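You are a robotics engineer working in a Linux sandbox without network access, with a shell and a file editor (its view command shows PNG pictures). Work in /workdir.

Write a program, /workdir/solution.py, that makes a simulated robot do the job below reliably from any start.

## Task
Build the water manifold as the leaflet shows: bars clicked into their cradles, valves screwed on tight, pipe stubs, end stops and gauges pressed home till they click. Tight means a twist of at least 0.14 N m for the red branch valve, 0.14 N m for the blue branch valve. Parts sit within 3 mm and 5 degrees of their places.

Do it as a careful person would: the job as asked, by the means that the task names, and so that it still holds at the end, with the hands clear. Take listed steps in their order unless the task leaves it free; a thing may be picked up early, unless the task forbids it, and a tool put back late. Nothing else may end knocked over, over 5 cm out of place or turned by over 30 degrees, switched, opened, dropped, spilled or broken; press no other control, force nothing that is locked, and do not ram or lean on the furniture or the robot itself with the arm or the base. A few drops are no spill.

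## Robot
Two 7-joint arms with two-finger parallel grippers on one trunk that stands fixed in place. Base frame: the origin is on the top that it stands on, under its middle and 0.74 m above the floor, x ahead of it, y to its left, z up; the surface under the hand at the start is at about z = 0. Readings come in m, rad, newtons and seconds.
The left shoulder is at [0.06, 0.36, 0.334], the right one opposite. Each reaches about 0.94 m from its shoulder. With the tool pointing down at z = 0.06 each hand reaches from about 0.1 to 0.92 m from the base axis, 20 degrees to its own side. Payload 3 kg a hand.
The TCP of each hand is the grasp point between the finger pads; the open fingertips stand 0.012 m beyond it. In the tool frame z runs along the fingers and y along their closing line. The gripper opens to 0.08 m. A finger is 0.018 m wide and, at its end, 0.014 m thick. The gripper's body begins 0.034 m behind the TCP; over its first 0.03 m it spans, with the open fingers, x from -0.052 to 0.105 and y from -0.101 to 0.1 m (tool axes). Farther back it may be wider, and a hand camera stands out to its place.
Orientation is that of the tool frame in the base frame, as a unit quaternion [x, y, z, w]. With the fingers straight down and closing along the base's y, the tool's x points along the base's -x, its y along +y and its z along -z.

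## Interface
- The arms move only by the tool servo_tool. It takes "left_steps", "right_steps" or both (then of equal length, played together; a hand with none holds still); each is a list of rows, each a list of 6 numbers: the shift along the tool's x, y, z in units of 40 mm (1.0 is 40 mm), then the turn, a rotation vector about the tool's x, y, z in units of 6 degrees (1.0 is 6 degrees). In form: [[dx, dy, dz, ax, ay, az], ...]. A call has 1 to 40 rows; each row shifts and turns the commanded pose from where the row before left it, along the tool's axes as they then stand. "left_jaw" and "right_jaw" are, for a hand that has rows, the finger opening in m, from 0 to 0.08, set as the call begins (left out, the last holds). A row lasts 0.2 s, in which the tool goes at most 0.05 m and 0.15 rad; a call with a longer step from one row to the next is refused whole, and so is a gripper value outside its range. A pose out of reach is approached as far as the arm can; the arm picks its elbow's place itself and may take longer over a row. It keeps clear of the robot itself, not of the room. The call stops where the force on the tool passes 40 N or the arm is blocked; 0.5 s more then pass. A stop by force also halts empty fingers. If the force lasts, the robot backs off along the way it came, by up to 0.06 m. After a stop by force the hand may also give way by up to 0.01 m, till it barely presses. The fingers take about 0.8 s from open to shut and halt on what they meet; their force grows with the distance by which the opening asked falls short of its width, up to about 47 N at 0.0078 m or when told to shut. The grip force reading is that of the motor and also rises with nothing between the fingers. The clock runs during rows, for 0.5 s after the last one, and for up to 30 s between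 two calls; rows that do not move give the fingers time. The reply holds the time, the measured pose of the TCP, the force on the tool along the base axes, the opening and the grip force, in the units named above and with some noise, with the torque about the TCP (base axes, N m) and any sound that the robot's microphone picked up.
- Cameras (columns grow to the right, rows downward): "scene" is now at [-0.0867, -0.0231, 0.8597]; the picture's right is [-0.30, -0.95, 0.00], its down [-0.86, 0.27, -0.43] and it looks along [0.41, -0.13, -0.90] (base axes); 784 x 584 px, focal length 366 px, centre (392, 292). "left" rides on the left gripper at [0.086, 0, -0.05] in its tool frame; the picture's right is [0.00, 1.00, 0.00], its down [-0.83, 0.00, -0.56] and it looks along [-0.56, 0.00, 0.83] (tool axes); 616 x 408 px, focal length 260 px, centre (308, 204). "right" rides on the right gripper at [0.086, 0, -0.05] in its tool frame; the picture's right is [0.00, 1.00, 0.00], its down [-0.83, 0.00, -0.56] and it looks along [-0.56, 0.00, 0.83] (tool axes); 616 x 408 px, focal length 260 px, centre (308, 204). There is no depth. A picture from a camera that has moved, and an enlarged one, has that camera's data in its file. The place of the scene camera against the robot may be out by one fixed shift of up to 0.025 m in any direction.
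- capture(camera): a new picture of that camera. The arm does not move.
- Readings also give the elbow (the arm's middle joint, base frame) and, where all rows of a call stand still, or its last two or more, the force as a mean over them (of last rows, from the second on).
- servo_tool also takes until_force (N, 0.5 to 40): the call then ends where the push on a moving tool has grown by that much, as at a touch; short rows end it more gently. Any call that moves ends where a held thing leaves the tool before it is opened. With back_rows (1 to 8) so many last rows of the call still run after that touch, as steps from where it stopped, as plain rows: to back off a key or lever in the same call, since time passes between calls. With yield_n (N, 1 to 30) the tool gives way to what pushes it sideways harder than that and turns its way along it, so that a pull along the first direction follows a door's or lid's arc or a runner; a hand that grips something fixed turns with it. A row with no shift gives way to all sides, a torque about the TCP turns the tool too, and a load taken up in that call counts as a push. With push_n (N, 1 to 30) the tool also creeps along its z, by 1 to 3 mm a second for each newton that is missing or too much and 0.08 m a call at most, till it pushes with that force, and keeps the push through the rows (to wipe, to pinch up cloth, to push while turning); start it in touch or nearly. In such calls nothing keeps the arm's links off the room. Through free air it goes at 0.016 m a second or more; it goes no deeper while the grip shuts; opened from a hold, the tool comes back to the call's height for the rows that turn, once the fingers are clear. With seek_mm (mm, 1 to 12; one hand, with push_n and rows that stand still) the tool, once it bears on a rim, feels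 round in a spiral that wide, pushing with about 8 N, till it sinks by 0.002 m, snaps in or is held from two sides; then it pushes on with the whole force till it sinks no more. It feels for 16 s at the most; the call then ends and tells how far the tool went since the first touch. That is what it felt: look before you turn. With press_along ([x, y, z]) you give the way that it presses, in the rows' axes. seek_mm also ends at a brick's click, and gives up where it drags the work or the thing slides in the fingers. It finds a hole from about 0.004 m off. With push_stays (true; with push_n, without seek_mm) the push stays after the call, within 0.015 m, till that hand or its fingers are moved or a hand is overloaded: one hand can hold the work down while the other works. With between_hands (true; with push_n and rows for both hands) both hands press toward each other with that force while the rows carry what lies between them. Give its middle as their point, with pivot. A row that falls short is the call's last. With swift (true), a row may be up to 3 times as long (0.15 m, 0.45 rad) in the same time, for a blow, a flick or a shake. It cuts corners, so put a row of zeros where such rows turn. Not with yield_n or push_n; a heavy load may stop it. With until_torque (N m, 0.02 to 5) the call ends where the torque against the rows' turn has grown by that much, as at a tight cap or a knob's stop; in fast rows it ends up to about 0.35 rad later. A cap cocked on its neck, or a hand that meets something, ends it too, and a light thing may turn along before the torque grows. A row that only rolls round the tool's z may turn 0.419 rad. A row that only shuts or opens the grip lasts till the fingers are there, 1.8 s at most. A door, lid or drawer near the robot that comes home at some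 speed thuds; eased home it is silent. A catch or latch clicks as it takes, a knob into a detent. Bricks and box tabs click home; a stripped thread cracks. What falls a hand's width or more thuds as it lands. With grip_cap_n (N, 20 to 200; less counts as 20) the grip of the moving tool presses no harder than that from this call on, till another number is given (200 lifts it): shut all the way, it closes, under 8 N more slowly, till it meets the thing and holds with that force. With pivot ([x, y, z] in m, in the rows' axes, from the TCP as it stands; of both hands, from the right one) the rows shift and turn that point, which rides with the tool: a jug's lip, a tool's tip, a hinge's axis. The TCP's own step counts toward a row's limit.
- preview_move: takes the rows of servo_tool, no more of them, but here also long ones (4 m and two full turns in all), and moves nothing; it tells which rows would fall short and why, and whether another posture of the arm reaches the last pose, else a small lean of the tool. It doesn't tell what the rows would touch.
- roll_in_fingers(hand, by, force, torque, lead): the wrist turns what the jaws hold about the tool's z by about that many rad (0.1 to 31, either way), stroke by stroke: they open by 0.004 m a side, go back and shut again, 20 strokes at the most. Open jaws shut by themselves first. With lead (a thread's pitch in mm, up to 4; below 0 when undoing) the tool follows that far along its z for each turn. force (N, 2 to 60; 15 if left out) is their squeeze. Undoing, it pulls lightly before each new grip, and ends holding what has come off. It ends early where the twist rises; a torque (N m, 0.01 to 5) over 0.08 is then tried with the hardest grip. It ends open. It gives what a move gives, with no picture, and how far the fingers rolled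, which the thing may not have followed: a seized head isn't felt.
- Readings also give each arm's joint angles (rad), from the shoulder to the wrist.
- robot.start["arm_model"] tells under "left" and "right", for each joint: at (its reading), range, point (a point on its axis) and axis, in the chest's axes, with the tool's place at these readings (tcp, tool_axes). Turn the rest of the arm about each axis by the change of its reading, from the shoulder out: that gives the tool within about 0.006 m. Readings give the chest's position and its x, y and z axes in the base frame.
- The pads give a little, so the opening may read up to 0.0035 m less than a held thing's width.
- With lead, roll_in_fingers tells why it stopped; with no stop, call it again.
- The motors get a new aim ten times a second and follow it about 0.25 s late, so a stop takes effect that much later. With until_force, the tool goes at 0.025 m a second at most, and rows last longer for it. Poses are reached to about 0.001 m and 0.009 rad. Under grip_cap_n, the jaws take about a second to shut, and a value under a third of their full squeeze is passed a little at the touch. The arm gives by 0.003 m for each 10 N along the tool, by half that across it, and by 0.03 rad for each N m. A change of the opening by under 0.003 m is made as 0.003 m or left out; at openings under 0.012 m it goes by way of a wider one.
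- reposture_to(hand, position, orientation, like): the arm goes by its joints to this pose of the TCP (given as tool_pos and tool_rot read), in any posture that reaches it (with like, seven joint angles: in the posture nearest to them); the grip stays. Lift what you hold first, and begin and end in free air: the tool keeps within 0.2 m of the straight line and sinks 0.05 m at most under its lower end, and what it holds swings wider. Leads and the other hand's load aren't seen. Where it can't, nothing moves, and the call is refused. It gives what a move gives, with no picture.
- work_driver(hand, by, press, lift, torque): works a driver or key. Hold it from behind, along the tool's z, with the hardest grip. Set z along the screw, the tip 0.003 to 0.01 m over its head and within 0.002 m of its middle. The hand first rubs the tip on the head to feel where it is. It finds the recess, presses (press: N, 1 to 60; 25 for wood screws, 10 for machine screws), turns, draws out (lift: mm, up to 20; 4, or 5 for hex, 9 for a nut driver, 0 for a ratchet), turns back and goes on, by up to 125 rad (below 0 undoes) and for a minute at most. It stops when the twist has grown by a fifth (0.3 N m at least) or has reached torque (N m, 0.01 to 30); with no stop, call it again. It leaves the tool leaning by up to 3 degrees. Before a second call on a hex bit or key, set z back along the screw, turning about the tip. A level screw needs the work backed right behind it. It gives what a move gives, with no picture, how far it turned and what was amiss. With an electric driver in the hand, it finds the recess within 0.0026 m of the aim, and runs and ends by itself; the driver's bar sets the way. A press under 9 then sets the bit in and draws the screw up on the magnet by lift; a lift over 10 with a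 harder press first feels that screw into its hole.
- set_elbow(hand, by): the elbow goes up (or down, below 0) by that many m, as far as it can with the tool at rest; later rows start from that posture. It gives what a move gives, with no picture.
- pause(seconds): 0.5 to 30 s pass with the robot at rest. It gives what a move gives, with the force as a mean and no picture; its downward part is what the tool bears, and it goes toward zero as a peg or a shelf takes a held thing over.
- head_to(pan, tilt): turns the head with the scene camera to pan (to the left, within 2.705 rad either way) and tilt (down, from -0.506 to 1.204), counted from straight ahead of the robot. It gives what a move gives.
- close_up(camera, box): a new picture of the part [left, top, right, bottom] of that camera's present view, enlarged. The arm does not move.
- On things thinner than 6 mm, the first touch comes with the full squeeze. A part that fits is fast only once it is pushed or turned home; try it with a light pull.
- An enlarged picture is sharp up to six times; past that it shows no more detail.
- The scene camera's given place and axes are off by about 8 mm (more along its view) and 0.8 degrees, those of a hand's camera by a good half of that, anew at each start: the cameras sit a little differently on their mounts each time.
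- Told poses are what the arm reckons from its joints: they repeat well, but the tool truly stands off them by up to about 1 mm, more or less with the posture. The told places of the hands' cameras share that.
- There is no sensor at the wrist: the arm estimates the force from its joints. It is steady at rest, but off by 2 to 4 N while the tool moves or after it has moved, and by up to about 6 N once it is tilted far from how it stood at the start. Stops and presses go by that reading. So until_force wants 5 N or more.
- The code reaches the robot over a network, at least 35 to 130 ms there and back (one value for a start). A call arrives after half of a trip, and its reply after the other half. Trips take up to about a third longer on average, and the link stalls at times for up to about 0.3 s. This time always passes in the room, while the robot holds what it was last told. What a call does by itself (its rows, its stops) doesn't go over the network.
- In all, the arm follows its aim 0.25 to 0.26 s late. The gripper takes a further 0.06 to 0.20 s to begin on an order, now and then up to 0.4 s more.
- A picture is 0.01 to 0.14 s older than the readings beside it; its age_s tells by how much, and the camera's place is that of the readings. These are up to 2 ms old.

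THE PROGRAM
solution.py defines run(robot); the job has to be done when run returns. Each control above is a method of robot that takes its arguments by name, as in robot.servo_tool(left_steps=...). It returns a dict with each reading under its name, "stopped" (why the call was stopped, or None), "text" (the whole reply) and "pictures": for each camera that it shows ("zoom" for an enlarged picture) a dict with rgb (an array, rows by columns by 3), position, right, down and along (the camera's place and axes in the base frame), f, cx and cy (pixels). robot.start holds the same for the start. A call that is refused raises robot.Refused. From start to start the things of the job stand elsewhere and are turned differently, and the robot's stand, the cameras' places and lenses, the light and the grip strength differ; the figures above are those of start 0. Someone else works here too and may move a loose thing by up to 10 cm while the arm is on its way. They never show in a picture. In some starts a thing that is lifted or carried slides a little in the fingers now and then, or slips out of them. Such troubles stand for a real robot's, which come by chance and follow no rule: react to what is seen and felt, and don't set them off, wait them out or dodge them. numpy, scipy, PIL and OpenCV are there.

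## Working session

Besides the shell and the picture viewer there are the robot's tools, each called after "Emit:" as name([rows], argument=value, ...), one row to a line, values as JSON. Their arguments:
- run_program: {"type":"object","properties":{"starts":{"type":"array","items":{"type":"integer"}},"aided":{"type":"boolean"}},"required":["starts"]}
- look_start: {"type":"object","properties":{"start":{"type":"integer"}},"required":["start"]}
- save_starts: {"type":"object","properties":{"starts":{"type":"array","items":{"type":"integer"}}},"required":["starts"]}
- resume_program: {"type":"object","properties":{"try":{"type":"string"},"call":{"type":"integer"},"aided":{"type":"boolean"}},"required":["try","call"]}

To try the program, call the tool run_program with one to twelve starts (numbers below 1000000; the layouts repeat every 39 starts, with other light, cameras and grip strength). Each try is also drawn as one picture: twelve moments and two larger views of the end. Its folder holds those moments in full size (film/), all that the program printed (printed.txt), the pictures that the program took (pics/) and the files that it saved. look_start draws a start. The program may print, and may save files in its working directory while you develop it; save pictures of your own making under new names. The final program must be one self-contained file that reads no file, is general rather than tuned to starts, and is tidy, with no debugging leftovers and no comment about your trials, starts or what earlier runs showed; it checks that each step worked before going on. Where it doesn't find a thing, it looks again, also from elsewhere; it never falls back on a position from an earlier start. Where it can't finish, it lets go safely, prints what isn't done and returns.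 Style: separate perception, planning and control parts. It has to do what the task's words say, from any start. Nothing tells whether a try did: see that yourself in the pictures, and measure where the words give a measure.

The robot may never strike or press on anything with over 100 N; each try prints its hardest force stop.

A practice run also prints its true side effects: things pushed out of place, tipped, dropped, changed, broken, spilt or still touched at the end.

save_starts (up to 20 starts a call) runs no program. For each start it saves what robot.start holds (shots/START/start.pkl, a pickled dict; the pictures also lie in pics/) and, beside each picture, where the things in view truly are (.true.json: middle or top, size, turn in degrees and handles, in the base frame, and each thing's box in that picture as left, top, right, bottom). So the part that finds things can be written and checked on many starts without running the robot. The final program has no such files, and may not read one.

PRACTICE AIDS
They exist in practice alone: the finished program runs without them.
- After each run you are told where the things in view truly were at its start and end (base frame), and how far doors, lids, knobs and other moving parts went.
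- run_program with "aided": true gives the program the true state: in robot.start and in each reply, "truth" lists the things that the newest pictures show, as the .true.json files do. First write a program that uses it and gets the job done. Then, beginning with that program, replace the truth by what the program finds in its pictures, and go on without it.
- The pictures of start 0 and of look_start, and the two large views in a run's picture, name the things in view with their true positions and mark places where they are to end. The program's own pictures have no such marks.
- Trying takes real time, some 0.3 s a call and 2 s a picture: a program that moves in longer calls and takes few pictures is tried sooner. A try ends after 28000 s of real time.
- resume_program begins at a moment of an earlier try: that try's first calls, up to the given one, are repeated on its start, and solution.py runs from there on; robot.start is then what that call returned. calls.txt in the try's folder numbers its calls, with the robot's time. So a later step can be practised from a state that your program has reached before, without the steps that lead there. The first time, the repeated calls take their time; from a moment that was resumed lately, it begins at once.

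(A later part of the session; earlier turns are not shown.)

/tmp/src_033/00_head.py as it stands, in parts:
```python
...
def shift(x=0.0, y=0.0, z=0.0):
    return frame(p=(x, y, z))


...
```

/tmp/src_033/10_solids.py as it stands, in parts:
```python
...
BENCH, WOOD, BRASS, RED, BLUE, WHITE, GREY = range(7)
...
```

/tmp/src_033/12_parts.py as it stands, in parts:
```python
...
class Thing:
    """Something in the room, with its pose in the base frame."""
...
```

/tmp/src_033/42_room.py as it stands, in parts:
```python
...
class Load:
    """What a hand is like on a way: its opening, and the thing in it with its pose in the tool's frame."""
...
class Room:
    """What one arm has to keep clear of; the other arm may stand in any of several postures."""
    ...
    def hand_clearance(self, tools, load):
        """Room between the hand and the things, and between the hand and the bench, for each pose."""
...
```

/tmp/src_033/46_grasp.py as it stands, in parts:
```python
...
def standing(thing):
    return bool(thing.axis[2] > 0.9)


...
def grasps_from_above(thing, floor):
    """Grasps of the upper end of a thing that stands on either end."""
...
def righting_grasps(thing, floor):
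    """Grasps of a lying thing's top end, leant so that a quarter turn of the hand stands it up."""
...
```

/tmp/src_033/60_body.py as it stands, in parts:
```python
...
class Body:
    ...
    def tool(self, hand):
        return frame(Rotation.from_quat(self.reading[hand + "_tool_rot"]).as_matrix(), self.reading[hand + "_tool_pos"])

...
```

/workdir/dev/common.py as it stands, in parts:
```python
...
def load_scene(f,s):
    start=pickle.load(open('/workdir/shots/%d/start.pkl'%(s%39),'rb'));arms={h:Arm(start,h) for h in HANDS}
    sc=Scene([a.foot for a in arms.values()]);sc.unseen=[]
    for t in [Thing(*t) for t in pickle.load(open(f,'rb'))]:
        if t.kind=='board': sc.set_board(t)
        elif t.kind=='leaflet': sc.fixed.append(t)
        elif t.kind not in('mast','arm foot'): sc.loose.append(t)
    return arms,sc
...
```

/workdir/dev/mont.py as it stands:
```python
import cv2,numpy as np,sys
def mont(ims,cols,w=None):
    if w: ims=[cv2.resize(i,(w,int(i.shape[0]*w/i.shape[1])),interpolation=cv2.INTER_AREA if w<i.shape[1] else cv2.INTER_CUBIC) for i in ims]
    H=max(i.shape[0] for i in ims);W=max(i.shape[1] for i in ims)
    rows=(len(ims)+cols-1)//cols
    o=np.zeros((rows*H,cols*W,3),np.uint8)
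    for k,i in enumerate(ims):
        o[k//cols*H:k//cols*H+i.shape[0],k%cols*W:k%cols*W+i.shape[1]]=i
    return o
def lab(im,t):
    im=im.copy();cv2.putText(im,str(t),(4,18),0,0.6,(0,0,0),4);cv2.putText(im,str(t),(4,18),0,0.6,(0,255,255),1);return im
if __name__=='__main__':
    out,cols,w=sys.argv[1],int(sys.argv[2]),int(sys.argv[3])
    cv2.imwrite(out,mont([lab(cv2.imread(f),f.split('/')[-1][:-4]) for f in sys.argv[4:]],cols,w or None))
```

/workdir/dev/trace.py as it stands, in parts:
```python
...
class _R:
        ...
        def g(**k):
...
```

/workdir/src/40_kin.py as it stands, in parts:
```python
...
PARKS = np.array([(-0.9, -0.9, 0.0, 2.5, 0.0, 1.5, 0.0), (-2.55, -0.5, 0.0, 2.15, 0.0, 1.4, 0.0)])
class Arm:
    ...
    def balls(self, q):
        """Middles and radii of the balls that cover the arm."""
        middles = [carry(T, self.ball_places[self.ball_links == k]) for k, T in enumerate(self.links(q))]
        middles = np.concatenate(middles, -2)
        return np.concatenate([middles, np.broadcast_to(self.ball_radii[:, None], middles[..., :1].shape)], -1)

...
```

```bash
cd /workdir && cat src/26_find.py dev/trace.py dev/mkt.sh
```

```text
# ======================================================================================
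# Perception: finding things
# ======================================================================================

class Sheet:
    """A view laid flat on a level just above the bench, for matching stencils of the parts."""
    CELL, LEVEL, PAD = 2 * MM, 0.02, 130

    def __init__(self, view, area, known, see_through=False):
        self.eye, self.origin = view.eye, np.asarray(area[0]) - self.PAD * self.CELL
        x, y = np.meshgrid(*(np.arange(a, b, self.CELL) for a, b in zip(*area)))
        points = np.stack([x, y, np.full_like(x, self.LEVEL)], -1)
        share = view.sample(view.project(points)) * (view.shows(points) & view.steep(points))[..., None]
        self.share = np.pad(share, ((self.PAD, self.PAD), (self.PAD, self.PAD), (0, 0)))
        for thing in known:
            self.blank(thing, see_through and thing.kind != "leaflet")

    def cells(self, points):
        """Where points appear on the sheet."""
        ray = points - self.eye
        on_level = self.eye + ray * (self.LEVEL - self.eye[2]) / np.minimum(ray[..., 2:], -0.01)
        return (on_level[..., :2] - self.origin) / self.CELL

    def blank(self, thing, own_colours=False):
        """Wipes a thing off the sheet, or only the colours that it may show itself."""
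        shown = {WOOD: [], BRASS: [BRASS, WHITE], RED: [RED, BRASS], BLUE: [BLUE, WHITE]} if own_colours else {}
        for solid in thing.shape.solids:
            ring = cv2.convexHull(self.cells(carry(thing.pose, solid.corners)).round().astype(np.int32))
            mask = np.zeros(self.share.shape[:2], np.uint8)
            cv2.fillConvexPoly(mask, ring, 1)
            cv2.polylines(mask, [ring], True, 1, 2)
            self.share[mask > 0] *= ~np.isin(range(7), shown.get(solid.colour, range(7)))

    def stencil(self, shape, pose, colours):
        """Weights for each colour, with a rim that should not show it, and the corner cell."""
        corners = [carry(pose, s.corners) for s in shape.solids]
        cells = [self.cells(c) for c in corners]
        low = np.concatenate(cells).min(0).astype(int) - 4
        size = np.concatenate(cells).max(0).astype(int) + 5 - low
        label = np.zeros(size[::-1] * 2, np.uint8)
        for k in np.argsort([-np.linalg.norm(c.mean(0) - self.eye) for c in corners]):
            ring = cv2.convexHull((cells[k] - low + 0.25).astype(np.float32) * 2)
            cv2.fillConvexPoly(label, (ring * 16).astype(np.int32), int(shape.colours[k]), shift=4)
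        rim = cv2.dilate(label, np.ones((11, 11))).astype(bool) & ~cv2.dilate(label, np.ones((3, 3))).astype(bool)
        weights = np.stack([TELLING[c] * (label == c) - 0.6 / len(colours) * rim for c in colours], -1)
        return cv2.resize(weights.astype(np.float32), size.tolist(), interpolation=cv2.INTER_AREA), low

    def matches(self, kind, colour, rests, low, high):
        """For each way of resting, the best place with the middle between two cells: (gain, thing, rest)."""
        shape = shape_of(kind, colour)
        colours = [c for c in set(shape.colours) if TELLING[c] > 0]
        middle = (low + high) // 2
        place = self.origin + middle * self.CELL
        x0, y0 = np.maximum(low - self.PAD, 0)
        evidence = (self.share[y0:high[1] + self.PAD, x0:high[0] + self.PAD] @ LIKENESS[colours].T).clip(-1, 1)
        found = []
        for rest in rests:
            best = (0.0, None, rest)
            for yaw in np.arange(0, rest.turns - 1e-6, rest.step):
                pose = shift(*place) @ spin(EZ, yaw) @ rest.pose
                weights, corner = self.stencil(shape, pose, colours)
                x, y = corner + low - middle - (x0, y0)
                width, height = weights.shape[1::-1] + high - low
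                window = evidence[max(y, 0):y + height, max(x, 0):x + width]
                if window.shape[:2] == (height, width):
                    _, score, _, at = cv2.minMaxLoc(cv2.matchTemplate(window, weights, cv2.TM_CCORR))
                    gain = score - 0.35 * np.abs(weights).sum()
                    if gain > best[0]:
                        best = (gain, Thing(kind, colour, shift(*(at + low - middle) * self.CELL) @ pose), rest)
            if best[1]:
                found.append(best)
        return found

    def blobs(self, colours):
        """Patches of these colours: first cell, last cell, and the area of each colour (m2)."""
        mask = (self.share[..., colours].sum(-1) > 0.5).astype(np.uint8)
        mask = cv2.morphologyEx(mask, cv2.MORPH_CLOSE, np.ones((3, 3)))
        count, labels, stats, _ = cv2.connectedComponentsWithStats(cv2.morphologyEx(mask, cv2.MORPH_OPEN, np.ones((3, 3))))
        for k in range(1, count):
            x, y, w, h, cells = stats[k]
            if cells >= 40:
                inside = cv2.dilate((labels[y - 3:y + h + 3, x - 3:x + w + 3] == k).astype(np.uint8), np.ones((7, 7)))
                areas = self.share[y - 3:y + h + 3, x - 3:x + w + 3][inside > 0].sum(0) * self.CELL ** 2
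                yield np.array([x, y]), np.array([x + w, y + h]), areas

    def guesses(self, kinds):
        """Explains the sheet's coloured patches by things of these kinds: lists of rivals, the best first."""
        colours = list({c for kind in kinds for c in shape_of(*kind).colours if TELLING[c] > 0})
        found, tried = [], set()
        for _ in range(5):
            for low, high, areas in [b for b in self.blobs(colours) if (*b[0], *b[1]) not in tried]:
                matches = sorted((m for kind, colour in kinds if could_be(kind, colour, areas)
                                  for m in self.matches(kind, colour, rest_poses(kind), low, high)), key=lambda m: -m[0])
                if not matches:
                    tried.add((*low, *high))
                    continue
                rivals = []
                for gain, thing, rest in matches[:4]:
                    if (high - low).max() * self.CELL > 2 * thing.shape.radius + 0.04:
                        cell = ((thing.middle[:2] - self.origin) / self.CELL).astype(int)
                        closer = self.matches(thing.kind, thing.colour, [rest], cell - 8, cell + 8)
                        thing = closer[0][1] if closer else thing
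                    rivals += [thing] * int(gain > 0.55 * matches[0][0])
                found.append(rivals)
                self.blank(rivals[0])
        return found


def could_be(kind, colour, areas):
    """Whether a patch holds enough of the colours that a kind of thing must show (mm2)."""
    needs = {"board": {WOOD: 15000}, "rack": {WOOD: 2000}, "bar": {BRASS: 2000, colour: 300},
             "valve": {BRASS: 250, colour: 50}, "end stop": {BRASS: 200}, "gauge": {}}.get(kind, {colour: 400})
    if kind == "gauge" and areas[WHITE] < 300 * MM ** 2:
        needs = {BRASS: 200}
    return all(areas[c] > a * MM ** 2 for c, a in needs.items())


def overlap(a, b):
    """Whether two things would take up the same room; a stub may stand in a rack."""
    if np.linalg.norm(a.middle - b.middle) > a.shape.radius + b.shape.radius:
        return False
    if "rack" in (a.kind, b.kind) and (a.racked or b.racked):
        return False
    points = np.r_[a.shape.points, a.shape.cores]
    return b.shape.distance(carry(inverse(b.pose) @ a.pose, points)).min() < -4.5 * MM


def merit(thing, views, others, least):
    """How much of the pictures a thing explains; 0 unless one of them bears it out this well."""
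    ratings = [agreement(thing, [view], others) for view in views]
    if max(score * (shown > 0.3) for score, _, shown in ratings) < least:
        return 0.0
    if min(score * (shown > 0.7) for score, _, shown in ratings) < -0.5:
        return 0.0
    odd = thing.axis[2] < -0.5 or (thing.kind in ROUND and thing.axis[2] < 0.9)
    rolled = thing.kind == "valve" and abs(thing.pose[2, 0]) > 0.3
    return (0.8 if odd else 0.9 if rolled else 1.0) * sum((score - 0.2) * size for score, size, _ in ratings)


def choose(rated, known):
    """The best of some rated things that have room beside each other and the known ones."""
    found = []
    for gain, thing in sorted(rated, key=lambda r: -r[0]):
        if gain > 0 and not any(overlap(thing, o) for o in known + found):
            found.append(thing)
    return found


def discover(views, kinds, known, area, former=()):
    """The things of some kinds (with their colours) beside the known ones; former ones may stay."""
    rated = []
    for thing in former:
        fit_on_bench(thing, views, known + list(former))
        rated.append((1.08 * merit(thing, views, known + list(former), 0.25), thing))
    for view in views:
        guesses = Sheet(view, area, known).guesses(kinds)
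        for thing in itertools.chain(*guesses):
            others = known + [rivals[0] for rivals in guesses if not overlap(rivals[0], thing)]
            support = fit_on_bench(thing, [view], others)
            if support > (0.5 if thing.kind == "gauge" else 0.25) and within(thing.middle, area, 0.01):
                rated.append((merit(thing, views, others, 0.55), thing))
    return choose(rated, known)


def find_board(view, known):
    """The board in a view, told from other wood by its cradles; None if it isn't there."""
    for board in discover([view], [("board", WOOD)], known, ((0.05, -0.6), (0.6, 0.6))):
        score, _, shown = agreement(Thing("board", WOOD, board.pose, Shape(board.shape.solids[1:])), [view], known)
        if score > 0.5 and shown > 0.45:
            return board
    return None


def find_stray(kind, colour, views, known, area):
    """A part that has fallen onto other things, and may lie at any height and slope; None if there is none."""
    def fitness(thing):
        score, size, _ = agreement(thing, views, known)
        return (score - 0.2) * size
    starts, rated = [], []
    for view in views:
        for guess in itertools.chain(*Sheet(view, area, known, see_through=True).guesses([(kind, colour)])):
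            ray = (view.eye - guess.middle) / (view.eye - guess.middle)[2]
            raised_guesses = [Thing(kind, colour, shift(*height * ray) @ guess.pose) for height in np.arange(0, 0.1, 0.012)]
            starts.append(max(((fitness(t), t) for t in raised_guesses), key=lambda r: r[0]))
    for _, start in sorted(starts, key=lambda r: -r[0])[:6]:
        across = unit(np.cross(start.pose[:3, 0] if kind == "bar" else start.axis, EZ) + 1e-6 * EX)
        for slope in np.array([0, 1, -1]) * (10 if kind == "bar" else 35) * DEG:
            thing = Thing(kind, colour, spin(across, slope, start.middle) @ start.pose)
            support = fit_freely(thing, views, known)
            if support > 0.3 and thing.points[:, 2].min() > -4 * MM:
                rated.append((support * merit(thing, views, known, 0.5), thing))
    return next(iter(choose(rated, known)), None)


def at_rest(kind, pose, floor):
    """The pose in which a thing comes to rest on a level floor, let go just above it."""
    def tilt(rest):
        up = rest.pose[2, :3]
        return np.arccos(np.clip(up @ pose[2, :3], -1, 1)) if kind not in ROUND else abs(np.arccos(up[2]) - np.arccos(pose[2, 2].clip(-1, 1)))
    shape, rest = shape_of(kind, RED), min(rest_poses(kind), key=tilt)
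    middle = carry(pose, shape.middle)
    along = np.argmin(np.abs(rest.pose[2, :3])) if abs(rest.pose[2, 2]) > 0.9 else 2
    yaw = heading(pose[:3, along]) - heading(rest.pose[:3, along])
    return shift(*middle[:2], floor) @ spin(EZ, yaw) @ rest.pose


def stubs_in(rack, views, known, former):
    """The stubs that stand in a rack's holes, besides the known ones."""
    rated = []
    for x, kind, colour in itertools.product(RACK_HOLES, LENGTHS, ROWS):
        stub = Thing(kind, colour, rack.pose @ shift(x, 0, RACK_FLOOR))
        same = next((f for f in former if (f.kind, f.colour) == (kind, colour) and overlap(f, stub)), None)
        others = known + [f for f in former if not overlap(f, stub)]
        if same:
            same.pose = stub.pose
        rated.append((1.1 * merit(same, views, others, 0.25), same) if same else (merit(stub, views, others, 0.5), stub))
    return choose(rated, known)


def find_leaflet(views, board):
    """The leaflet behind the board: the pose in which its card's rim parts pale from coloured."""
    corners = shape_of("leaflet", WHITE).solids[0].corners[[0, 2, 3, 1]]
    share = np.linspace(0.02, 0.98, 16)[:, None, None]
    rim = corners + share * (np.roll(corners, -1, 0) - corners)
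    inward = unit(np.roll(corners, -2, 0) - np.roll(corners, -1, 0))
    best = np.array([board.pose[0, 3] + 0.24, board.pose[1, 3], 0.0])
    for step, counts in ((0.016, (9, 13, 8)), (0.006, (3, 3, 3)), (0.003, (3, 3, 3))):
        tries = best + step * np.array(list(itertools.product(*(range(-n, n + 1) for n in counts)))) * (1, 1, 3)
        poses = frame(rot(EZ, tries[:, 2]), tries * (1, 1, 0))
        inner, outer = (carry(poses, (rim + side * step * inward).reshape(-1, 3)) for side in (1, -1))
        score = np.zeros(len(tries))
        for view in views:
            pale = [view.sample(view.project(p)) @ np.array([0, 0, 0, 0, 0, 1, 0.7]) for p in (inner, outer)]
            score += ((pale[0] - pale[1]) * (view.shows(inner) & view.shows(outer))).sum(1)
        best = tries[score.argmax()]
    return Thing("leaflet", WHITE, poses[score.argmax()]) if score.max() > 8 else None


# ---------------- development tracing ----------------
import time,pickle,traceback,os
_L=open('log.txt','w');_J={}
def _log(*a):
    t=_J['job'].body.reading['t'] if _J else 0
    print('%6.1f #%d'%(t,_J.get('n',0)),*a,file=_L,flush=True)
def _mm(v): return np.round(np.asarray(v)*1000,1).tolist()
def _dg(v): return np.round(np.asarray(v)/DEG,1).tolist()
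def _d(A,B):
    D=inverse(A)@B;return _mm(D[:3,3]),_dg(rotvec(D[:3,:3]))
def _wrap(cls,name,before=None,after=None):
    old=getattr(cls,name)
    def new(self,*a,**k):
        c=before(self,*a,**k) if before else None
        r=old(self,*a,**k)
        if after: after(self,c,r,*a,**k)
        return r
    setattr(cls,name,new)
def _wire(v,things,name):
    im=np.ascontiguousarray(v.rgb[...,::-1])
    for t in things:
        P,n,i=outline(v,t,things,count=500)
        for u in v.project(P).round().astype(int): im[u[1],u[0]]=(0,255,0)
    cv2.imwrite('o%04d_%s.jpg'%(_J['n'],name),im)
class _R:
    def __init__(s,r): s.r=r;s.start=r.start;s.Refused=r.Refused
    def __getattr__(s,n):
        f=getattr(s.r,n)
        def g(**k):
            _J['n']=_J.get('n',0)+1
            try: r=f(**k)
            except s.r.Refused as e: _J['n']-=1;_log('REFUSED',n,str(e)[:40]);raise
            for p in (r.get('pictures') or {}).values(): p['nums']=[_J.get('p',0)];_J['p']=_J.get('p',0)+1
            if n=='roll_in_fingers' or r.get('heard') or r.get('stopped'):
                h=k.get('hand') or ('left' if 'left_steps' in k else 'right')
                st=str(r.get('stopped'));st=st.replace('the force on the tool changed by as much as was asked','touch').split(';')[0][-70:]
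                _log('   ',n[:5],st,'heard',r.get('heard'),'pos',_mm(r.get(h+'_tool_pos',0)),'F',r.get(h+'_force'),'w',r.get(h+'_gripper_width'),*(('rolled',r.get('fingers rolled'),r.get('strokes'),'M',r.get(h+'_moment')) if n[0:2]=='ro' else ()))
            return r
        return g
def _scene(j): return [(t.kind,t.colour,t.pose) for t in j.scene.things]
_wrap(Pilot,'survey',None,lambda s,c,r:(_log('survey',len(s.scene.loose),'missing',dict(s.scene.missing()),'board',_mm(s.scene.board.pose[:3,3]),[_mm(c.on_tool[:3,3]) for c in s.cameras.values()]),pickle.dump(_scene(s),open('scene.pkl','wb'))))
_wrap(Pilot,'look_over',lambda s,p:_log('LOOK_OVER',_mm(p)))
_wrap(Pilot,'look_everywhere',lambda s,p:_log('LOOK_EVERYWHERE',dict(s.scene.missing())))
_wrap(Planner,'next_move',lambda s,p:time.process_time(),lambda s,c,m,p:(_log('PLAN',p.part,'%.0fs'%(time.process_time()-c),*((m.hand,m.way,m.thing,_mm(m.thing.middle),'w',_mm(m.grasp.width),'lean',_dg([lean_of(m.pick.tool),lean_of(m.drop.tool)]),'to',_mm(m.drop.tool[:3,3]),'cost %.1f'%m.cost) if m else ('NONE',))),pickle.dump(_scene(s),open('scene_last.pkl','wb'))))
_fp=Body.fine_picture
def _fine(s,h): p=_fp(s,h);p['nums']=list(range(p['nums'][0],p['nums'][0]+4));return p
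Body.fine_picture=_fine
def _cv(s,c,v,shot): v.spec=(shot.picture.get('nums'),None,s.cast,[carry(shot.tool,f.corners) for f in hand_shape(round(shot.opening/MM)).solids[:4]],shot.balls);v.cam=s
_wrap(Camera,'view',None,_cv)
_D=open('dump.pkl','wb')
def _dump(tag,views,things,extra): pickle.dump((tag,_J['n'],[(v.spec[0],v.pose)+v.spec[2:] for v in views],[(t.kind,t.colour,t.pose) for t in things],extra),_D);_D.flush()
def _str(s,c,r,views,*a):
    new=[t for t in s.loose if t not in c[0]];_log('  STRAYS %.0fs'%(time.process_time()-c[1]),[(str(t),_mm(t.middle),t.pose[2,:3].round(2).tolist()) for t in new],'missing',dict(s.missing()))
    if views: _wire(views[0],s.things,'stray')
_wrap(Scene,'add_strays',lambda s,v,*a:(_dump('stray',v,s.things,a),(list(s.loose),time.process_time()))[1],_str)
_wrap(Scene,'confirm',None,lambda s,c,r,t,v:r or (_log('  UNCONFIRMED',t,_mm(t.middle)),_wire(v[0],s.things,'unconf')))
def _upd(s,c,r,views,*a):
    new=[t for t in s.loose if t not in c];gone=[t for t in c if t not in s.loose]
    if a and views and (new or gone):
        _log('  update new',[(str(t),_mm(t.middle),round(t.axis[2],1)) for t in new],'gone',[(str(t),_mm(t.middle)) for t in gone]);_wire(views[0],s.things,'upd')
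_wrap(Scene,'update',lambda s,v,*a:(_dump('update',v,s.things,a[:2]),list(s.loose))[1],_upd)
_wrap(Fitter,'approach',None,lambda s,c,r,m:_log('  approach',None if r is None else _d(m.grasp.tool,r)))
_wrap(Fitter,'take',None,lambda s,c,r,m,t:_log('  took w',s.body.width(m.hand),s.body.reading[m.hand+'_gripper_force']))
_fih=fit_in_hand
def fit_in_hand(thing,tool,w,views,others):
    p=thing.pose;_dump('hold',views,others,(thing.kind,thing.colour,p,tool,w));r=_fih(thing,tool,w,views,others);D=inverse(tool)@thing.pose@inverse(p)@tool
    _log('  hold %.2f'%r,_mm(D[:3,3]),_dg(rotvec(D[:3,:3])));_J['views']=views;_wire(views[-1],[thing]+others,'hold');return r
def _aim(s,c,r,p):
    _J['home']=r;part=r@s.hold;_log('  aim part-nominal',_mm(part[:3,3]-p.part.pose[:3,3]),'tool',_mm(r[:3,3]))
_wrap(Fitter,'aim',None,_aim)
_wrap(Fitter,'seek',None,lambda s,c,r,h,home:_log('  SEEK left',_mm(r),_mm(s.body.tool(h)[:3,3]-home[:3,3])))
_wrap(Fitter,'press',None,lambda s,c,r,h,z,*m:_log('  press',r,'F',(s.body.force(h)-z).round(0).tolist(),'zero',z.round(0).tolist()))
def _rel(s,lift):
    if s.move.way=='mount' and 'home' in _J: _log('  release at home+',_mm(s.body.tool(s.move.hand)[:3,3]-_J['home'][:3,3]),_d(_J['home'],s.body.tool(s.move.hand))[1])
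_wrap(Fitter,'release',_rel)
_wrap(Fitter,'press_home',lambda s,p,c:_log('PRESS_HOME',p,s.body.clicks,c))
_wrap(Job,'undo',lambda s,p:_log('UNDO',p.part,_mm(p.part.middle)))
_wrap(Screwer,'study',None,lambda s,c,r,h,v,a:_log('  valve %.2f'%r[1],*_d(v.pose,r[0].pose)))
_wrap(Screwer,'screw',lambda s,p:_log('SCREW',p.part,_mm(p.part.pose[:3,3])),lambda s,c,r,p:_log('  screwed',p.tight,round(p.turns,2)))
_wrap(Planner,'turning_station',None,lambda s,c,r,*a:_log('  turning',r and (r[0].hand,_dg(r[1:]),round(r[0].cost,1))))
_wrap(Fitter,'put_on',None,lambda s,c,r,p,a:_log('  on: aside',_mm(a),'side',r[2],'above',_mm(s.body.tool(s.move.hand)[2,3]-r[1]),'F',(s.body.force(s.move.hand)-r[0]).round(1).tolist()))
_wrap(Fitter,'seat',None,lambda s,c,r,p,z,f:r or _log('  NOT SEATED',_mm(s.body.tool(s.move.hand)[2,3]-f)))
_wrap(Body,'reaches',None,lambda s,c,r,h,g:r or _log('  NO REACH',h,_mm(g[:3,3]),s.posture(h).tolist()))
def _sw(s,c,r,h,q,*a):
    if np.abs(s.posture(h)-q).max()>.3: _log('  POSTURE OFF',h,q.round(2).tolist(),s.posture(h).round(2).tolist())
_wrap(Body,'swing',None,_sw)
_C=open('calls.pkl','wb')
def _call(s,c,r,name,**k):
    pickle.dump((_J['n'],name,k,{a:b for a,b in r.items() if a not in('pictures','text')}),_C);_C.flush()
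_wrap(Body,'call',None,_call)
_wrap(Job,'recover',lambda s,h,e:_log('SETBACK',h,e,'w',s.body.width(h)))
def run(robot):
    t0=time.time();job=_J['job']=Job(_R(robot))
    try: job.work()
    except Exception as e: _log('CRASH',traceback.format_exc());print('CRASH',repr(e))
    job.finish();_log('END',[str(p.part) for p in job.places if not p.done],'real',round(time.time()-t0),'cpu',round(time.process_time()))
#!/bin/bash
# traced build; optional extra file
cd /workdir; cat src/*.py dev/trace.py $1 > solution.py; python3 -m pyflakes solution.py 2>/dev/null | head; python3 -c "import ast;ast.parse(open('solution.py').read())"
```

```bash
cd /workdir && cat src/42_room.py dev/t_plan.py dev/common.py dev/x3.py
```

```text
# ======================================================================================
# Planning: free ways for an arm
# ======================================================================================

AMPLE = 30 * MM  # more clearance than this is not worked out
LINK_MARGIN = 12 * MM  # the links keep this much farther off than the hand
SELF_MARGIN = 22 * MM  # the robot keeps this far from itself
ROUND_FOOT = Shape([rod(ANY, 99, 0, 250)], 8 * MM)  # and lets no hand this near to an arm's foot


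@dataclass
class Load:
    """What a hand is like on a way: its opening, and the thing in it with its pose in the tool's frame."""
    opening: float
    thing: Thing = None
    hold: np.ndarray = None

    def shape(self):
        return hand_shape(round(self.opening / MM))

    def points(self):
        points = self.thing.shape.points
        return carry(self.hold, points[::1 + len(points) // 300])


def apart(links, tools, load, theirs):
    """Room that an arm's links, hand and load have from other balls of the robot, less the margins."""
    spans = np.linalg.norm(links[:, :, None, :3] - theirs[:, None, :, :3], axis=-1)
    free = (spans - links[:, :, None, 3] - theirs[:, None, :, 3]).min((1, 2)) - SELF_MARGIN
    middles = ((theirs[..., :3] - tools[:, None, :3, 3]) @ tools[:, :3, :3]).reshape(-1, 3)
    distance = load.shape.distance(middles) - SELF_MARGIN
    if load.thing:
        distance = np.minimum(distance, load.thing.shape.distance(carry(inverse(load.hold), middles)) - LINK_MARGIN)
    return np.minimum(free, (distance.reshape(len(tools), -1) - theirs[..., 3]).min(1))


class Room:
    """What one arm has to keep clear of; the other arm may stand in any of several postures."""

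    def __init__(self, arm, things, other_balls, bench):
        self.arm, self.other_balls, self.bench = arm, other_balls, bench
        self.points = np.concatenate([t.points for t in things])
        self.tree = KDTree(self.points)
        self.hand_points = np.concatenate([self.points] + [ROUND_FOOT.points + arm.foot * (1, side, 1) for side in (1, -1)])

    def hand_clearance(self, tools, load):
        """Room between the hand and the things, and between the hand and the bench, for each pose."""
        corners = carry(tools, load.shape.corners)
        low, high = corners.min(1) - AMPLE, corners.max(1) + AMPLE
        points = self.hand_points[((self.hand_points > low.min(0)) & (self.hand_points < high.max(0))).all(1)]
        free = np.full(len(tools), AMPLE)
        for k, T in enumerate(tools):
            near = points[((points > low[k]) & (points < high[k])).all(1)]
            near = (near - T[:3, 3]) @ T[:3, :3]
            near = near[(np.abs(near - load.shape.middle) < np.ptp(load.shape.corners, axis=0) / 2 + AMPLE).all(1)]
            if len(near):
                free[k] = min(AMPLE, load.shape.distance(near).min())
        return free, corners[..., 2].min(1)

    def nearest(self, points, limit=AMPLE):
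        return np.minimum(self.tree.query(points, distance_upper_bound=limit)[0], limit)

    def link_clearance(self, q, load):
        """Room round the links, and between the hand and the robot, less the margins."""
        balls, tools = self.arm.balls(q), self.arm.tool_pose(q)
        links = balls[:, :-len(HAND_BALLS)]
        far = links[:, self.arm.ball_links[:links.shape[1]] >= 2]
        free = (self.nearest(far[..., :3], 0.11) - far[..., 3]).min(1)
        (_, y0), (x1, y1) = self.bench
        outer = balls[:, self.arm.ball_links >= 2]
        x, y, z, r = np.moveaxis(outer, -1, 0)
        beside = np.maximum(np.minimum(y1 + 0.1 - y, y - y0 + 0.1), np.minimum(z - 0.35, y - y0 + 0.33))
        free = np.minimum.reduce([free, (np.minimum(x1 + 0.02 - x, beside) - r).min(1), (far[..., 2] - far[..., 3]).min(1)])
        from_other = np.full(len(q), -np.inf)
        for theirs in self.other_balls:
            near = from_other < AMPLE
            if near.any():
                from_other[near] = np.maximum(from_other[near], apart(links[near], tools[near], load, theirs[None]))
        from_trunk = apart(links[:, len(ARM_BALLS) - 6:], tools, load, balls[:, self.arm.ball_links <= 1])
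        return np.minimum.reduce([free - LINK_MARGIN, from_other, from_trunk])

    def clearance(self, q, load):
        tools = self.arm.tool_pose(q)
        free = [*self.hand_clearance(tools, load), self.link_clearance(q, load)]
        if load.thing:
            points = carry(tools, load.points)
            free += [self.nearest(points).min(1) - 2 * MM, points[..., 2].min(1)]
        return np.minimum.reduce(free)


class Router:
    """Finds a way in joint space that keeps well clear, save near its two ends."""
    WANTED = 24 * MM

    def __init__(self, room, load, start, goal):
        self.room, self.arm, self.load, self.start, self.goal = room, room.arm, load, start, goal
        ends = np.array([start, goal])
        self.end_tools = self.arm.tool_pose(ends)
        self.end_free = room.clearance(ends, load) - 2 * MM
        self.most_tilt = max(np.arccos(-self.end_tools[:, 2, 2].clip(-1, 1)).max() + 0.3, 1.2)
        self.known = {}

    def steps(self, a, b):
        n = int(np.abs(b - a) @ (0.7, 0.7, 0.5, 0.5, 0.25, 0.25, 0.13) / 0.016) + 2
        return a + np.linspace(0, 1, n)[:, None] * (b - a)

    def free(self, a, b):
        key = a.tobytes() + b.tobytes()
            q = self.steps(a, b)
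            self.known[key] = self.all_free(q[len(q) // 2 % 5::5]) and self.all_free(q)

    def all_free(self, q):
        tools = self.arm.tool_pose(q)
        from_ends = np.linalg.norm(tools[:, None, :3, 3] - self.end_tools[:, :3, 3], axis=-1)
        wanted = np.minimum((self.end_free + 0.15 * np.maximum(from_ends - 0.05, 0)).min(1), self.WANTED)
        if self.load.thing:
            over_bench = within(tools[:, :3, 3], self.room.bench)
            if not over_bench.all() or np.arccos(-tools[:, 2, 2].clip(-1, 1)).max() > self.most_tilt:
                return False
        return bool((self.room.clearance(q, self.load) >= wanted).all())

    def ladder(self, q):
        """A posture, and the same with the tool raised ever higher."""
        rungs, tool = [q], self.arm.tool_pose(q)
        for height in (0.04, 0.08, 0.13, 0.19, 0.26):
            rungs.append(self.arm.follow(rungs[-1][None], raised(tool, height)[None])[0][0])
            if not self.free(rungs[-2], rungs[-1]):
                return rungs[:-1]
        return rungs

    def route(self):
        """Postures from the start to the goal, or None."""
        if self.free(self.start, self.goal):
            return [self.start, self.goal]
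        up, down = self.ladder(self.start), self.ladder(self.goal)
        pairs = sorted(itertools.product(range(len(up)), range(len(down))), key=lambda p: sum(p) + max(p))
        for i, j in pairs:
            if self.free(up[i], down[j]):
                return self.shorten(up[:i + 1] + down[j::-1])
        for i, j in pairs[::3]:
            middle = (up[i] + down[j]) / 2
            for q2, q4 in ((0.0, 2.3), (-0.4, 2.3), (-0.6, 2.0)):
                via = np.array([middle[0], q2, 0, q4, 0, np.pi - q4 - q2, middle[6]])
                if self.free(up[i], via) and self.free(via, down[j]):
                    return self.shorten(up[:i + 1] + [via] + down[j::-1])
        return self.grow(up, down)

    def grow(self, up, down):
        """Grows a random tree from each end till the two meet."""
        random = np.random.default_rng(0)
        trees = [[ladder[:k + 1] for k in range(len(ladder))] for ladder in (up, down)]
        for k in range(500):
            ours, theirs = trees[k % 2], trees[1 - k % 2]
            share = random.random(7)
            aim = share * self.start + (1 - share) * self.goal + random.normal(0, 0.6, 7)
            aim = aim.clip(self.arm.low + 0.05, self.arm.high - 0.05)
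            path = min(ours, key=lambda p: np.linalg.norm(p[-1] - aim))
            q = path[-1] + (aim - path[-1]) * min(1, random.uniform(0.2, 1) / np.linalg.norm(aim - path[-1]))
            if self.free(path[-1], q):
                ours.append(path + [q])
                other = min(theirs, key=lambda p: np.linalg.norm(p[-1] - q))
                if self.free(q, other[-1]):
                    whole = ours[-1] + other[::-1]
                    return self.shorten(whole[::-1] if k % 2 else whole)
        return None

    def shorten(self, path):
        short, k = [path[0]], 0
        while k < len(path) - 1:
            k = next(j for j in range(len(path) - 1, k, -1) if j == k + 1 or self.free(path[k], path[j]))
            short.append(path[k])
        return short
from common import *
def scene_of(s):
    start=pickle.load(open('/workdir/shots/%d/start.pkl'%s,'rb'));arms={h:Arm(start,h) for h in HANDS}
    sc=Scene([a.foot for a in arms.values()]);sc.unseen=[]
    for t in [Thing(*t) for t in pickle.load(open('/workdir/v/scene%d.pkl'%s,'rb'))]:
        if t.kind=='board': sc.set_board(t)
        elif t.kind=='leaflet': sc.fixed.append(t)
        elif t.kind not in('mast','arm foot'): sc.loose.append(t)
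    return arms,sc
def dry(arms,sc,only=None):
    post={h:PARKED for h in HANDS};P=Planner(arms,sc,post.get);P.postures=post;out=[]
    places=leaflet_steps(sc.board)
    for t in list(P.hemmed_in(places)):
        m=P.plan(t,None,without(sc.things,t),1);out.append('HEM %s %s'%(t,m and round(m.cost)))
        if m: m.thing.pose=m.target
    for place in places:
        if only and place.part.kind not in only: continue
        for k in range(5):
            t0=time.time();m=P.next_move(place);dt=time.time()-t0
            if m is None: out.append('FAIL '+str(place.part));sc.mounted.append(place.part);break
            out.append('%s%s%s %d>%d c%.0f%s'%(m.pick.hand[0].upper(),{RED:'r',BLUE:'b'}.get(m.thing.colour,''),m.thing.kind[:2],round(lean_of(m.pick.tool)/DEG)*np.sign(m.pick.tool[2,0]),round(lean_of(m.drop.tool)/DEG)*np.sign(m.drop.tool[2,0]),m.cost,' t%.0f'%dt if dt>8 else '')+{'mount':'','carry':'~','slide':' SLIDE'}[m.way])
            P.postures[m.pick.hand]=m.drop.posture;P.postures[other(m.pick.hand)]=PARKED
            if m.way=='mount': sc.loose.remove(m.thing);sc.mounted.append(place.part);break
            m.thing.pose=m.target
    return out
if __name__=='__main__':
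  for s in map(int,sys.argv[1:]):
    t0=time.time();out=dry(*scene_of(s),only=os.environ.get('ONLY','').split(',') if 'ONLY' in os.environ else None);print(s,round(time.time()-t0),' | '.join(out),flush=True)
import sys,glob,json,pickle,time,os
sys.path.insert(0,'/workdir/dev')
from mont import mont,lab
for _f in sorted(glob.glob('/workdir/src/*.py')): exec(compile(open(_f).read(),_f,'exec'))
def loadpic(f):
    f=f.rsplit('.',1)[0] if f.endswith(('.png','.json')) else f
    d=json.load(open(f+'.json'))
    d={k:(np.array(v) if isinstance(v,list) else v) for k,v in d.items()}
    d['rgb']=np.ascontiguousarray(cv2.imread(f+'.png')[...,::-1]);return d
PAL=np.array([[60,90,60],[110,150,190],[0,220,255],[0,0,255],[255,60,0],[255,255,255],[110,110,110],[255,0,255]],float)
def showclass(v): return (np.moveaxis(v.share,0,-1)/255@PAL[:7]).clip(0,255).astype('u1')
def overlay(v,things,im=None,others=None,col=(0,255,0),k=1):
    im=np.ascontiguousarray(v.rgb[...,::-1]) if im is None else im
    if k!=1 and im.shape[1]==v.size[0]: im=cv2.resize(im,None,fx=k,fy=k,interpolation=cv2.INTER_CUBIC)
    for t in things:
        P,n,i=outline(v,t,others or things,count=900)
        for u in (v.project(P)+.5)*k-.5: im[int(round(u[1])),int(round(u[0]))]=col
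    return im
def wire(v,things,im=None,col=(255,0,255),k=1):
    im=np.ascontiguousarray(v.rgb[...,::-1]) if im is None else im
    if k!=1 and im.shape[1]==v.size[0]: im=cv2.resize(im,None,fx=k,fy=k,interpolation=cv2.INTER_CUBIC)
    for t in things:
        for s in t.shape.solids:
            c=carry(t.pose,s.corners)
            if v.local(c)[:,2].min()<0.005: continue
            u=cv2.convexHull(((v.project(c)+.5)*k-.5).astype('f4'))
            cv2.polylines(im,[(u*16).astype('i4')],True,col,1,cv2.LINE_AA,4)
    return im
def load_survey(d):
    D=pickle.load(open(d+'/survey.pkl','rb'))
    shots={h:[[Shot(dict(p,rgb=cv2.imdecode(p['rgb'],1)),o,b) for p,o,b in l] for l in D['shots'][h]] for h in HANDS}
    cams={}
    for h in HANDS:
        c=Camera.__new__(Camera);c.on_tool=D['on_tool'][h];c.mount=np.eye(4);c.cast=0.;cams[h]=c
    return D,shots,cams
def truth_of(s):
    out=[]
    for f in glob.glob('/workdir/shots/%d/pics/*.true.json'%(s%39)):
        for t in json.load(open(f))['things']:
            if not any(u['name']==t['name'] and np.linalg.norm(np.subtract(u['centre'],t['centre']))<0.005 for u in out): out.append(t)
    return out
def kind_of(name):
    w=name.split();return {'bar':'bar','valve':'valve','stub':w[0]+' stub','stop':'end stop','gauge':'gauge','holder':'rack'}.get(w[-1])
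def draw(things,k=500):
    im=np.zeros((int(.95*k),int(1.9*k),3),'u1');f=lambda p:np.c_[(0.95-p[:,1])*k,(0.82-p[:,0])*k]
    for t in things:
        for s in t.shape.solids:
            cv2.polylines(im,[(cv2.convexHull(f(carry(t.pose,s.corners)).astype('f4'))*16).astype('i4')],True,PAL[s.colour].tolist(),1,cv2.LINE_AA,4)
    return im
def load_scene(f,s):
    start=pickle.load(open('/workdir/shots/%d/start.pkl'%(s%39),'rb'));arms={h:Arm(start,h) for h in HANDS}
    sc=Scene([a.foot for a in arms.values()]);sc.unseen=[]
    for t in [Thing(*t) for t in pickle.load(open(f,'rb'))]:
        if t.kind=='board': sc.set_board(t)
        elif t.kind=='leaflet': sc.fixed.append(t)
        elif t.kind not in('mast','arm foot'): sc.loose.append(t)
    return arms,sc
np.set_printoptions(precision=3,suppress=True,linewidth=200)
def picture_of(d,nums):
    fs=sorted(glob.glob(d+'/pics/*.png'),key=lambda f:int(f.split('/')[-1].split('_')[0]))[3:];ps=[loadpic(fs[n]) for n in nums]
    if len(ps)==4: return {**ps[0],'rgb':np.vstack([np.hstack([ps[0]['rgb'],ps[1]['rgb']]),np.hstack([ps[2]['rgb'],ps[3]['rgb']])])}
    return ps[0]
def told(p): return frame(Rotation.from_matrix(np.transpose([p['right'],p['down'],p['along']])).as_matrix(),p['position'])
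def calls(d):
    out=[];f=open(d+'/calls.pkl','rb')
    while 1:
        try: out.append(pickle.load(f))
        except Exception: return out
def view_of(d,spec):
    nums,mount,cast,fingers,balls=spec;p=picture_of(d,nums);v=View(p,told(p)@mount if mount[2,2]>.9 else mount,cast);v.mask_robot(fingers,balls);return v
def crop(v,im,p,r=.06,n=300):
    u=v.project(p);h=max(int(r*v.f/v.local(p)[2]),10)
    M=np.array([[n/2/h,0,n/2-u[0]*n/2/h],[0,n/2/h,n/2-u[1]*n/2/h]]);return cv2.warpAffine(im,M,(n,n),flags=cv2.INTER_CUBIC)
def dumps(d):
    out=[];f=open(d+'/dump.pkl','rb')
    while 1:
        try: out.append(pickle.load(f))
        except Exception: return out
PARKED=PARKS[0]
_ls=leaflet_steps
def leaflet_steps(b): return [p for p in _ls(b) if p.part.colour==BLUE and p.part.kind in('bar','valve')]
def _grip_tight(job,place):
    """hand down on a tight valve, square to the lever; jaws open"""
    S=job.screwer;body=job.body;valve=place.part
    station,back,on=job.planner.turning_station(carry(valve.pose,S.HEIGHT*EZ),S.OPENING);hand=station.hand;across=min(on-back,np.pi)
    job.fitter.go(station,S.OPENING);body.roll(hand,back+across);seen,score=S.study(hand,valve,-across)
    sq=(heading(body.tool(hand)[:3,0])-heading(seen.pose[:3,0]))%S.FLATS+S.FLATS;body.roll(hand,sq)
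    tool=frame(pointing_down(heading(-body.tool(hand)[:3,0])),(*seen.pose[:2,3],station.tool[2,3]));job.fitter.lower(hand,tool);body.settle(hand,tool)
    free=body.tool(hand)[:3,3];body.stay(hand,2);z=body.force(hand);body.stay(hand,jaw=0.0);body.stay(hand,2);body.nudge(hand,(body.tool(hand)[:3,3]-free)*(1,1,0))
    return hand,z
def _undo(job,place):
    body=job.body;hand,z=_grip_tight(job,place);out=[];h0=heading(body.tool(hand)[:3,0]);m0=body.moment(hand)[2]
    for a in [.7]*12+[-.7]*30:
        body.servo(hand,[[0,0,0,0,0,a/6]]+[[0.]*6]*2);out.append((round(-wrap(heading(body.tool(hand)[:3,0])-h0)/DEG,1),round(body.moment(hand)[2]-m0,2),round(body.width(hand)*1e3,1)))
    _log('UNDO',[tuple(map(float,o)) for o in out]);body.stay(hand,jaw=.036);job.fitter.lift(hand,.05)
def _pops(job,place):
    body=job.body;ax=job.scene.board.pose[:3,:3]
    for name,way,step in (('along',ax[:,1],.4),('across',ax[:,0],.3),('-across',-ax[:,0],.3),('up',EZ,.6)):
        hand,z=_grip_tight(job,place);c=body.clicks;p0=body.tool(hand)[:3,3];out=[];k=0
        for k in range(1,16):
            body.nudge(hand,way*step*MM);out.append((round(float((body.tool(hand)[:3,3]-p0)@way*1e3),1),round(float((z-body.force(hand))@way),1)))
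            if body.clicks<c or abs(out[-1][1])>22: break
        popped=body.clicks<c;body.nudge(hand,-way*step*MM*k);back=body.clicks-c;body.stay(hand,jaw=.036);job.fitter.lift(hand,.05)
        _log('POP',name,popped,out,'after return',back,'after release',body.clicks-c)
        if body.clicks<c: _log('  re-press',job.fitter.press_home(place.part))
_w=Job.work
def _work(s):
    _w(s);v=s.places[1:]
    if all(p.done for p in v): _undo(s,v[0]);_pops(s,v[1]);_undo(s,v[2]);_undo(s,v[1])
Job.work=_work
```

```bash
cd /workdir && cat > dev/t_bar.py <<'EOF'
from common import *
for s in map(int,sys.argv[1:]):
    arms,sc=load_scene('runs/033_start%d/scene.pkl'%s,s)
    bar=[t for t in sc.loose if t.kind=='bar' and t.colour==BLUE][0]
    gs=righting_grasps(bar,0.) if not standing(bar) else grasps_from_above(bar,0.)[:3]
    room=Room(arms['right'],[bar],arms['left'].balls(PARKS),sc.bench)
    print(s,bar.middle,bar.axis,[np.round(np.array(room.hand_clearance(g.tool[None],Load(g.opening))).ravel()*1e3,2).tolist() for g in gs])
    b=Thing('bar',BLUE,shift(.4,0,0))
    room=Room(arms['right'],[b],arms['left'].balls(PARKS),sc.bench)
    print([np.round(np.array(room.hand_clearance(g.tool[None],Load(g.opening))).ravel()*1e3,2).tolist()[0] for g in grasps_from_above(b,0.)[::7]])
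EOF
timeout 300 python3 dev/t_bar.py 1 2 6; grep -n "PLAN blue bar" runs/033_start1/log.txt | head -8
```

```text
1 [ 0.111 -0.482  0.014] [-0.113  0.994  0.   ] [[-20.73, 2.2], [-19.79, 2.2], [-20.74, 2.2], [-20.47, 2.2], [-20.77, 2.2], [-20.89, 2.2]]
[4.2, 1.7, 1.7, 1.7, 1.65, 2.8, 1.43, 2.8, 1.5, 1.53, 1.59, 1.25, 3.43, 1.25, 1.82, 1.84, 1.36, 3.13, 1.74, -0.89, 1.3]
2 [ 0.19  -0.414  0.014] [ 0.958 -0.288  0.   ] [[1.84, 2.2], [1.85, 2.2], [1.69, 2.2], [1.54, 2.2], [1.69, 2.2], [1.54, 2.2]]
[4.2, 1.7, 1.7, 1.7, 1.65, 2.8, 1.43, 2.8, 1.5, 1.53, 1.59, 1.25, 3.43, 1.25, 1.82, 1.84, 1.36, 3.13, 1.74, -0.89, 1.3]
6 [ 0.216 -0.504  0.014] [0.99  0.142 0.   ] [[1.84, 2.2], [1.85, 2.2], [1.69, 2.2], [1.54, 2.2], [1.69, 2.2], [1.54, 2.2]]
[4.2, 1.7, 1.7, 1.7, 1.65, 2.8, 1.43, 2.8, 1.5, 1.53, 1.59, 1.25, 3.43, 1.25, 1.82, 1.84, 1.36, 3.13, 1.74, -0.89, 1.3]
2: 102.0 #98 PLAN blue bar 60s right slide blue bar [110.5, -482.3, 14.0] w 40.0 lean [15.0, 15.0] to [190.0, -633.2, 16.1] cost 14.3
5: 163.5 #114 PLAN blue bar 49s right carry blue bar [109.2, -642.6, 14.0] w 40.0 lean [0.0, 0.0] to [180.7, -781.6, 14.2] cost 5.4
11: 231.1 #142 PLAN blue bar 47s right carry blue bar [180.6, -781.4, 14.0] w 40.0 lean [0.0, 0.0] to [180.7, -781.6, 14.2] cost 1.9
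16: 286.0 #165 PLAN blue bar 48s right carry blue bar [181.0, -781.9, 14.0] w 40.0 lean [0.0, 0.0] to [180.7, -781.6, 14.2] cost 1.9
21: 341.9 #189 PLAN blue bar 48s right carry blue bar [180.5, -781.8, 14.0] w 40.0 lean [0.0, 0.0] to [180.7, -781.6, 14.2] cost 1.9
26: 396.4 #212 PLAN blue bar 48s right carry blue bar [180.2, -781.4, 14.0] w 40.0 lean [0.0, 0.0] to [180.7, -781.6, 14.2] cost 1.9
31: 450.8 #235 PLAN blue bar 46s right carry blue bar [181.1, -781.2, 14.0] w 40.0 lean [0.0, 0.0] to [180.7, -781.6, 14.2] cost 1.9
36: 507.0 #259 PLAN blue bar 45s right carry blue bar [180.4, -781.8, 14.0] w 40.0 lean [0.0, 0.0] to [180.7, -781.6, 14.2] cost 1.9
```

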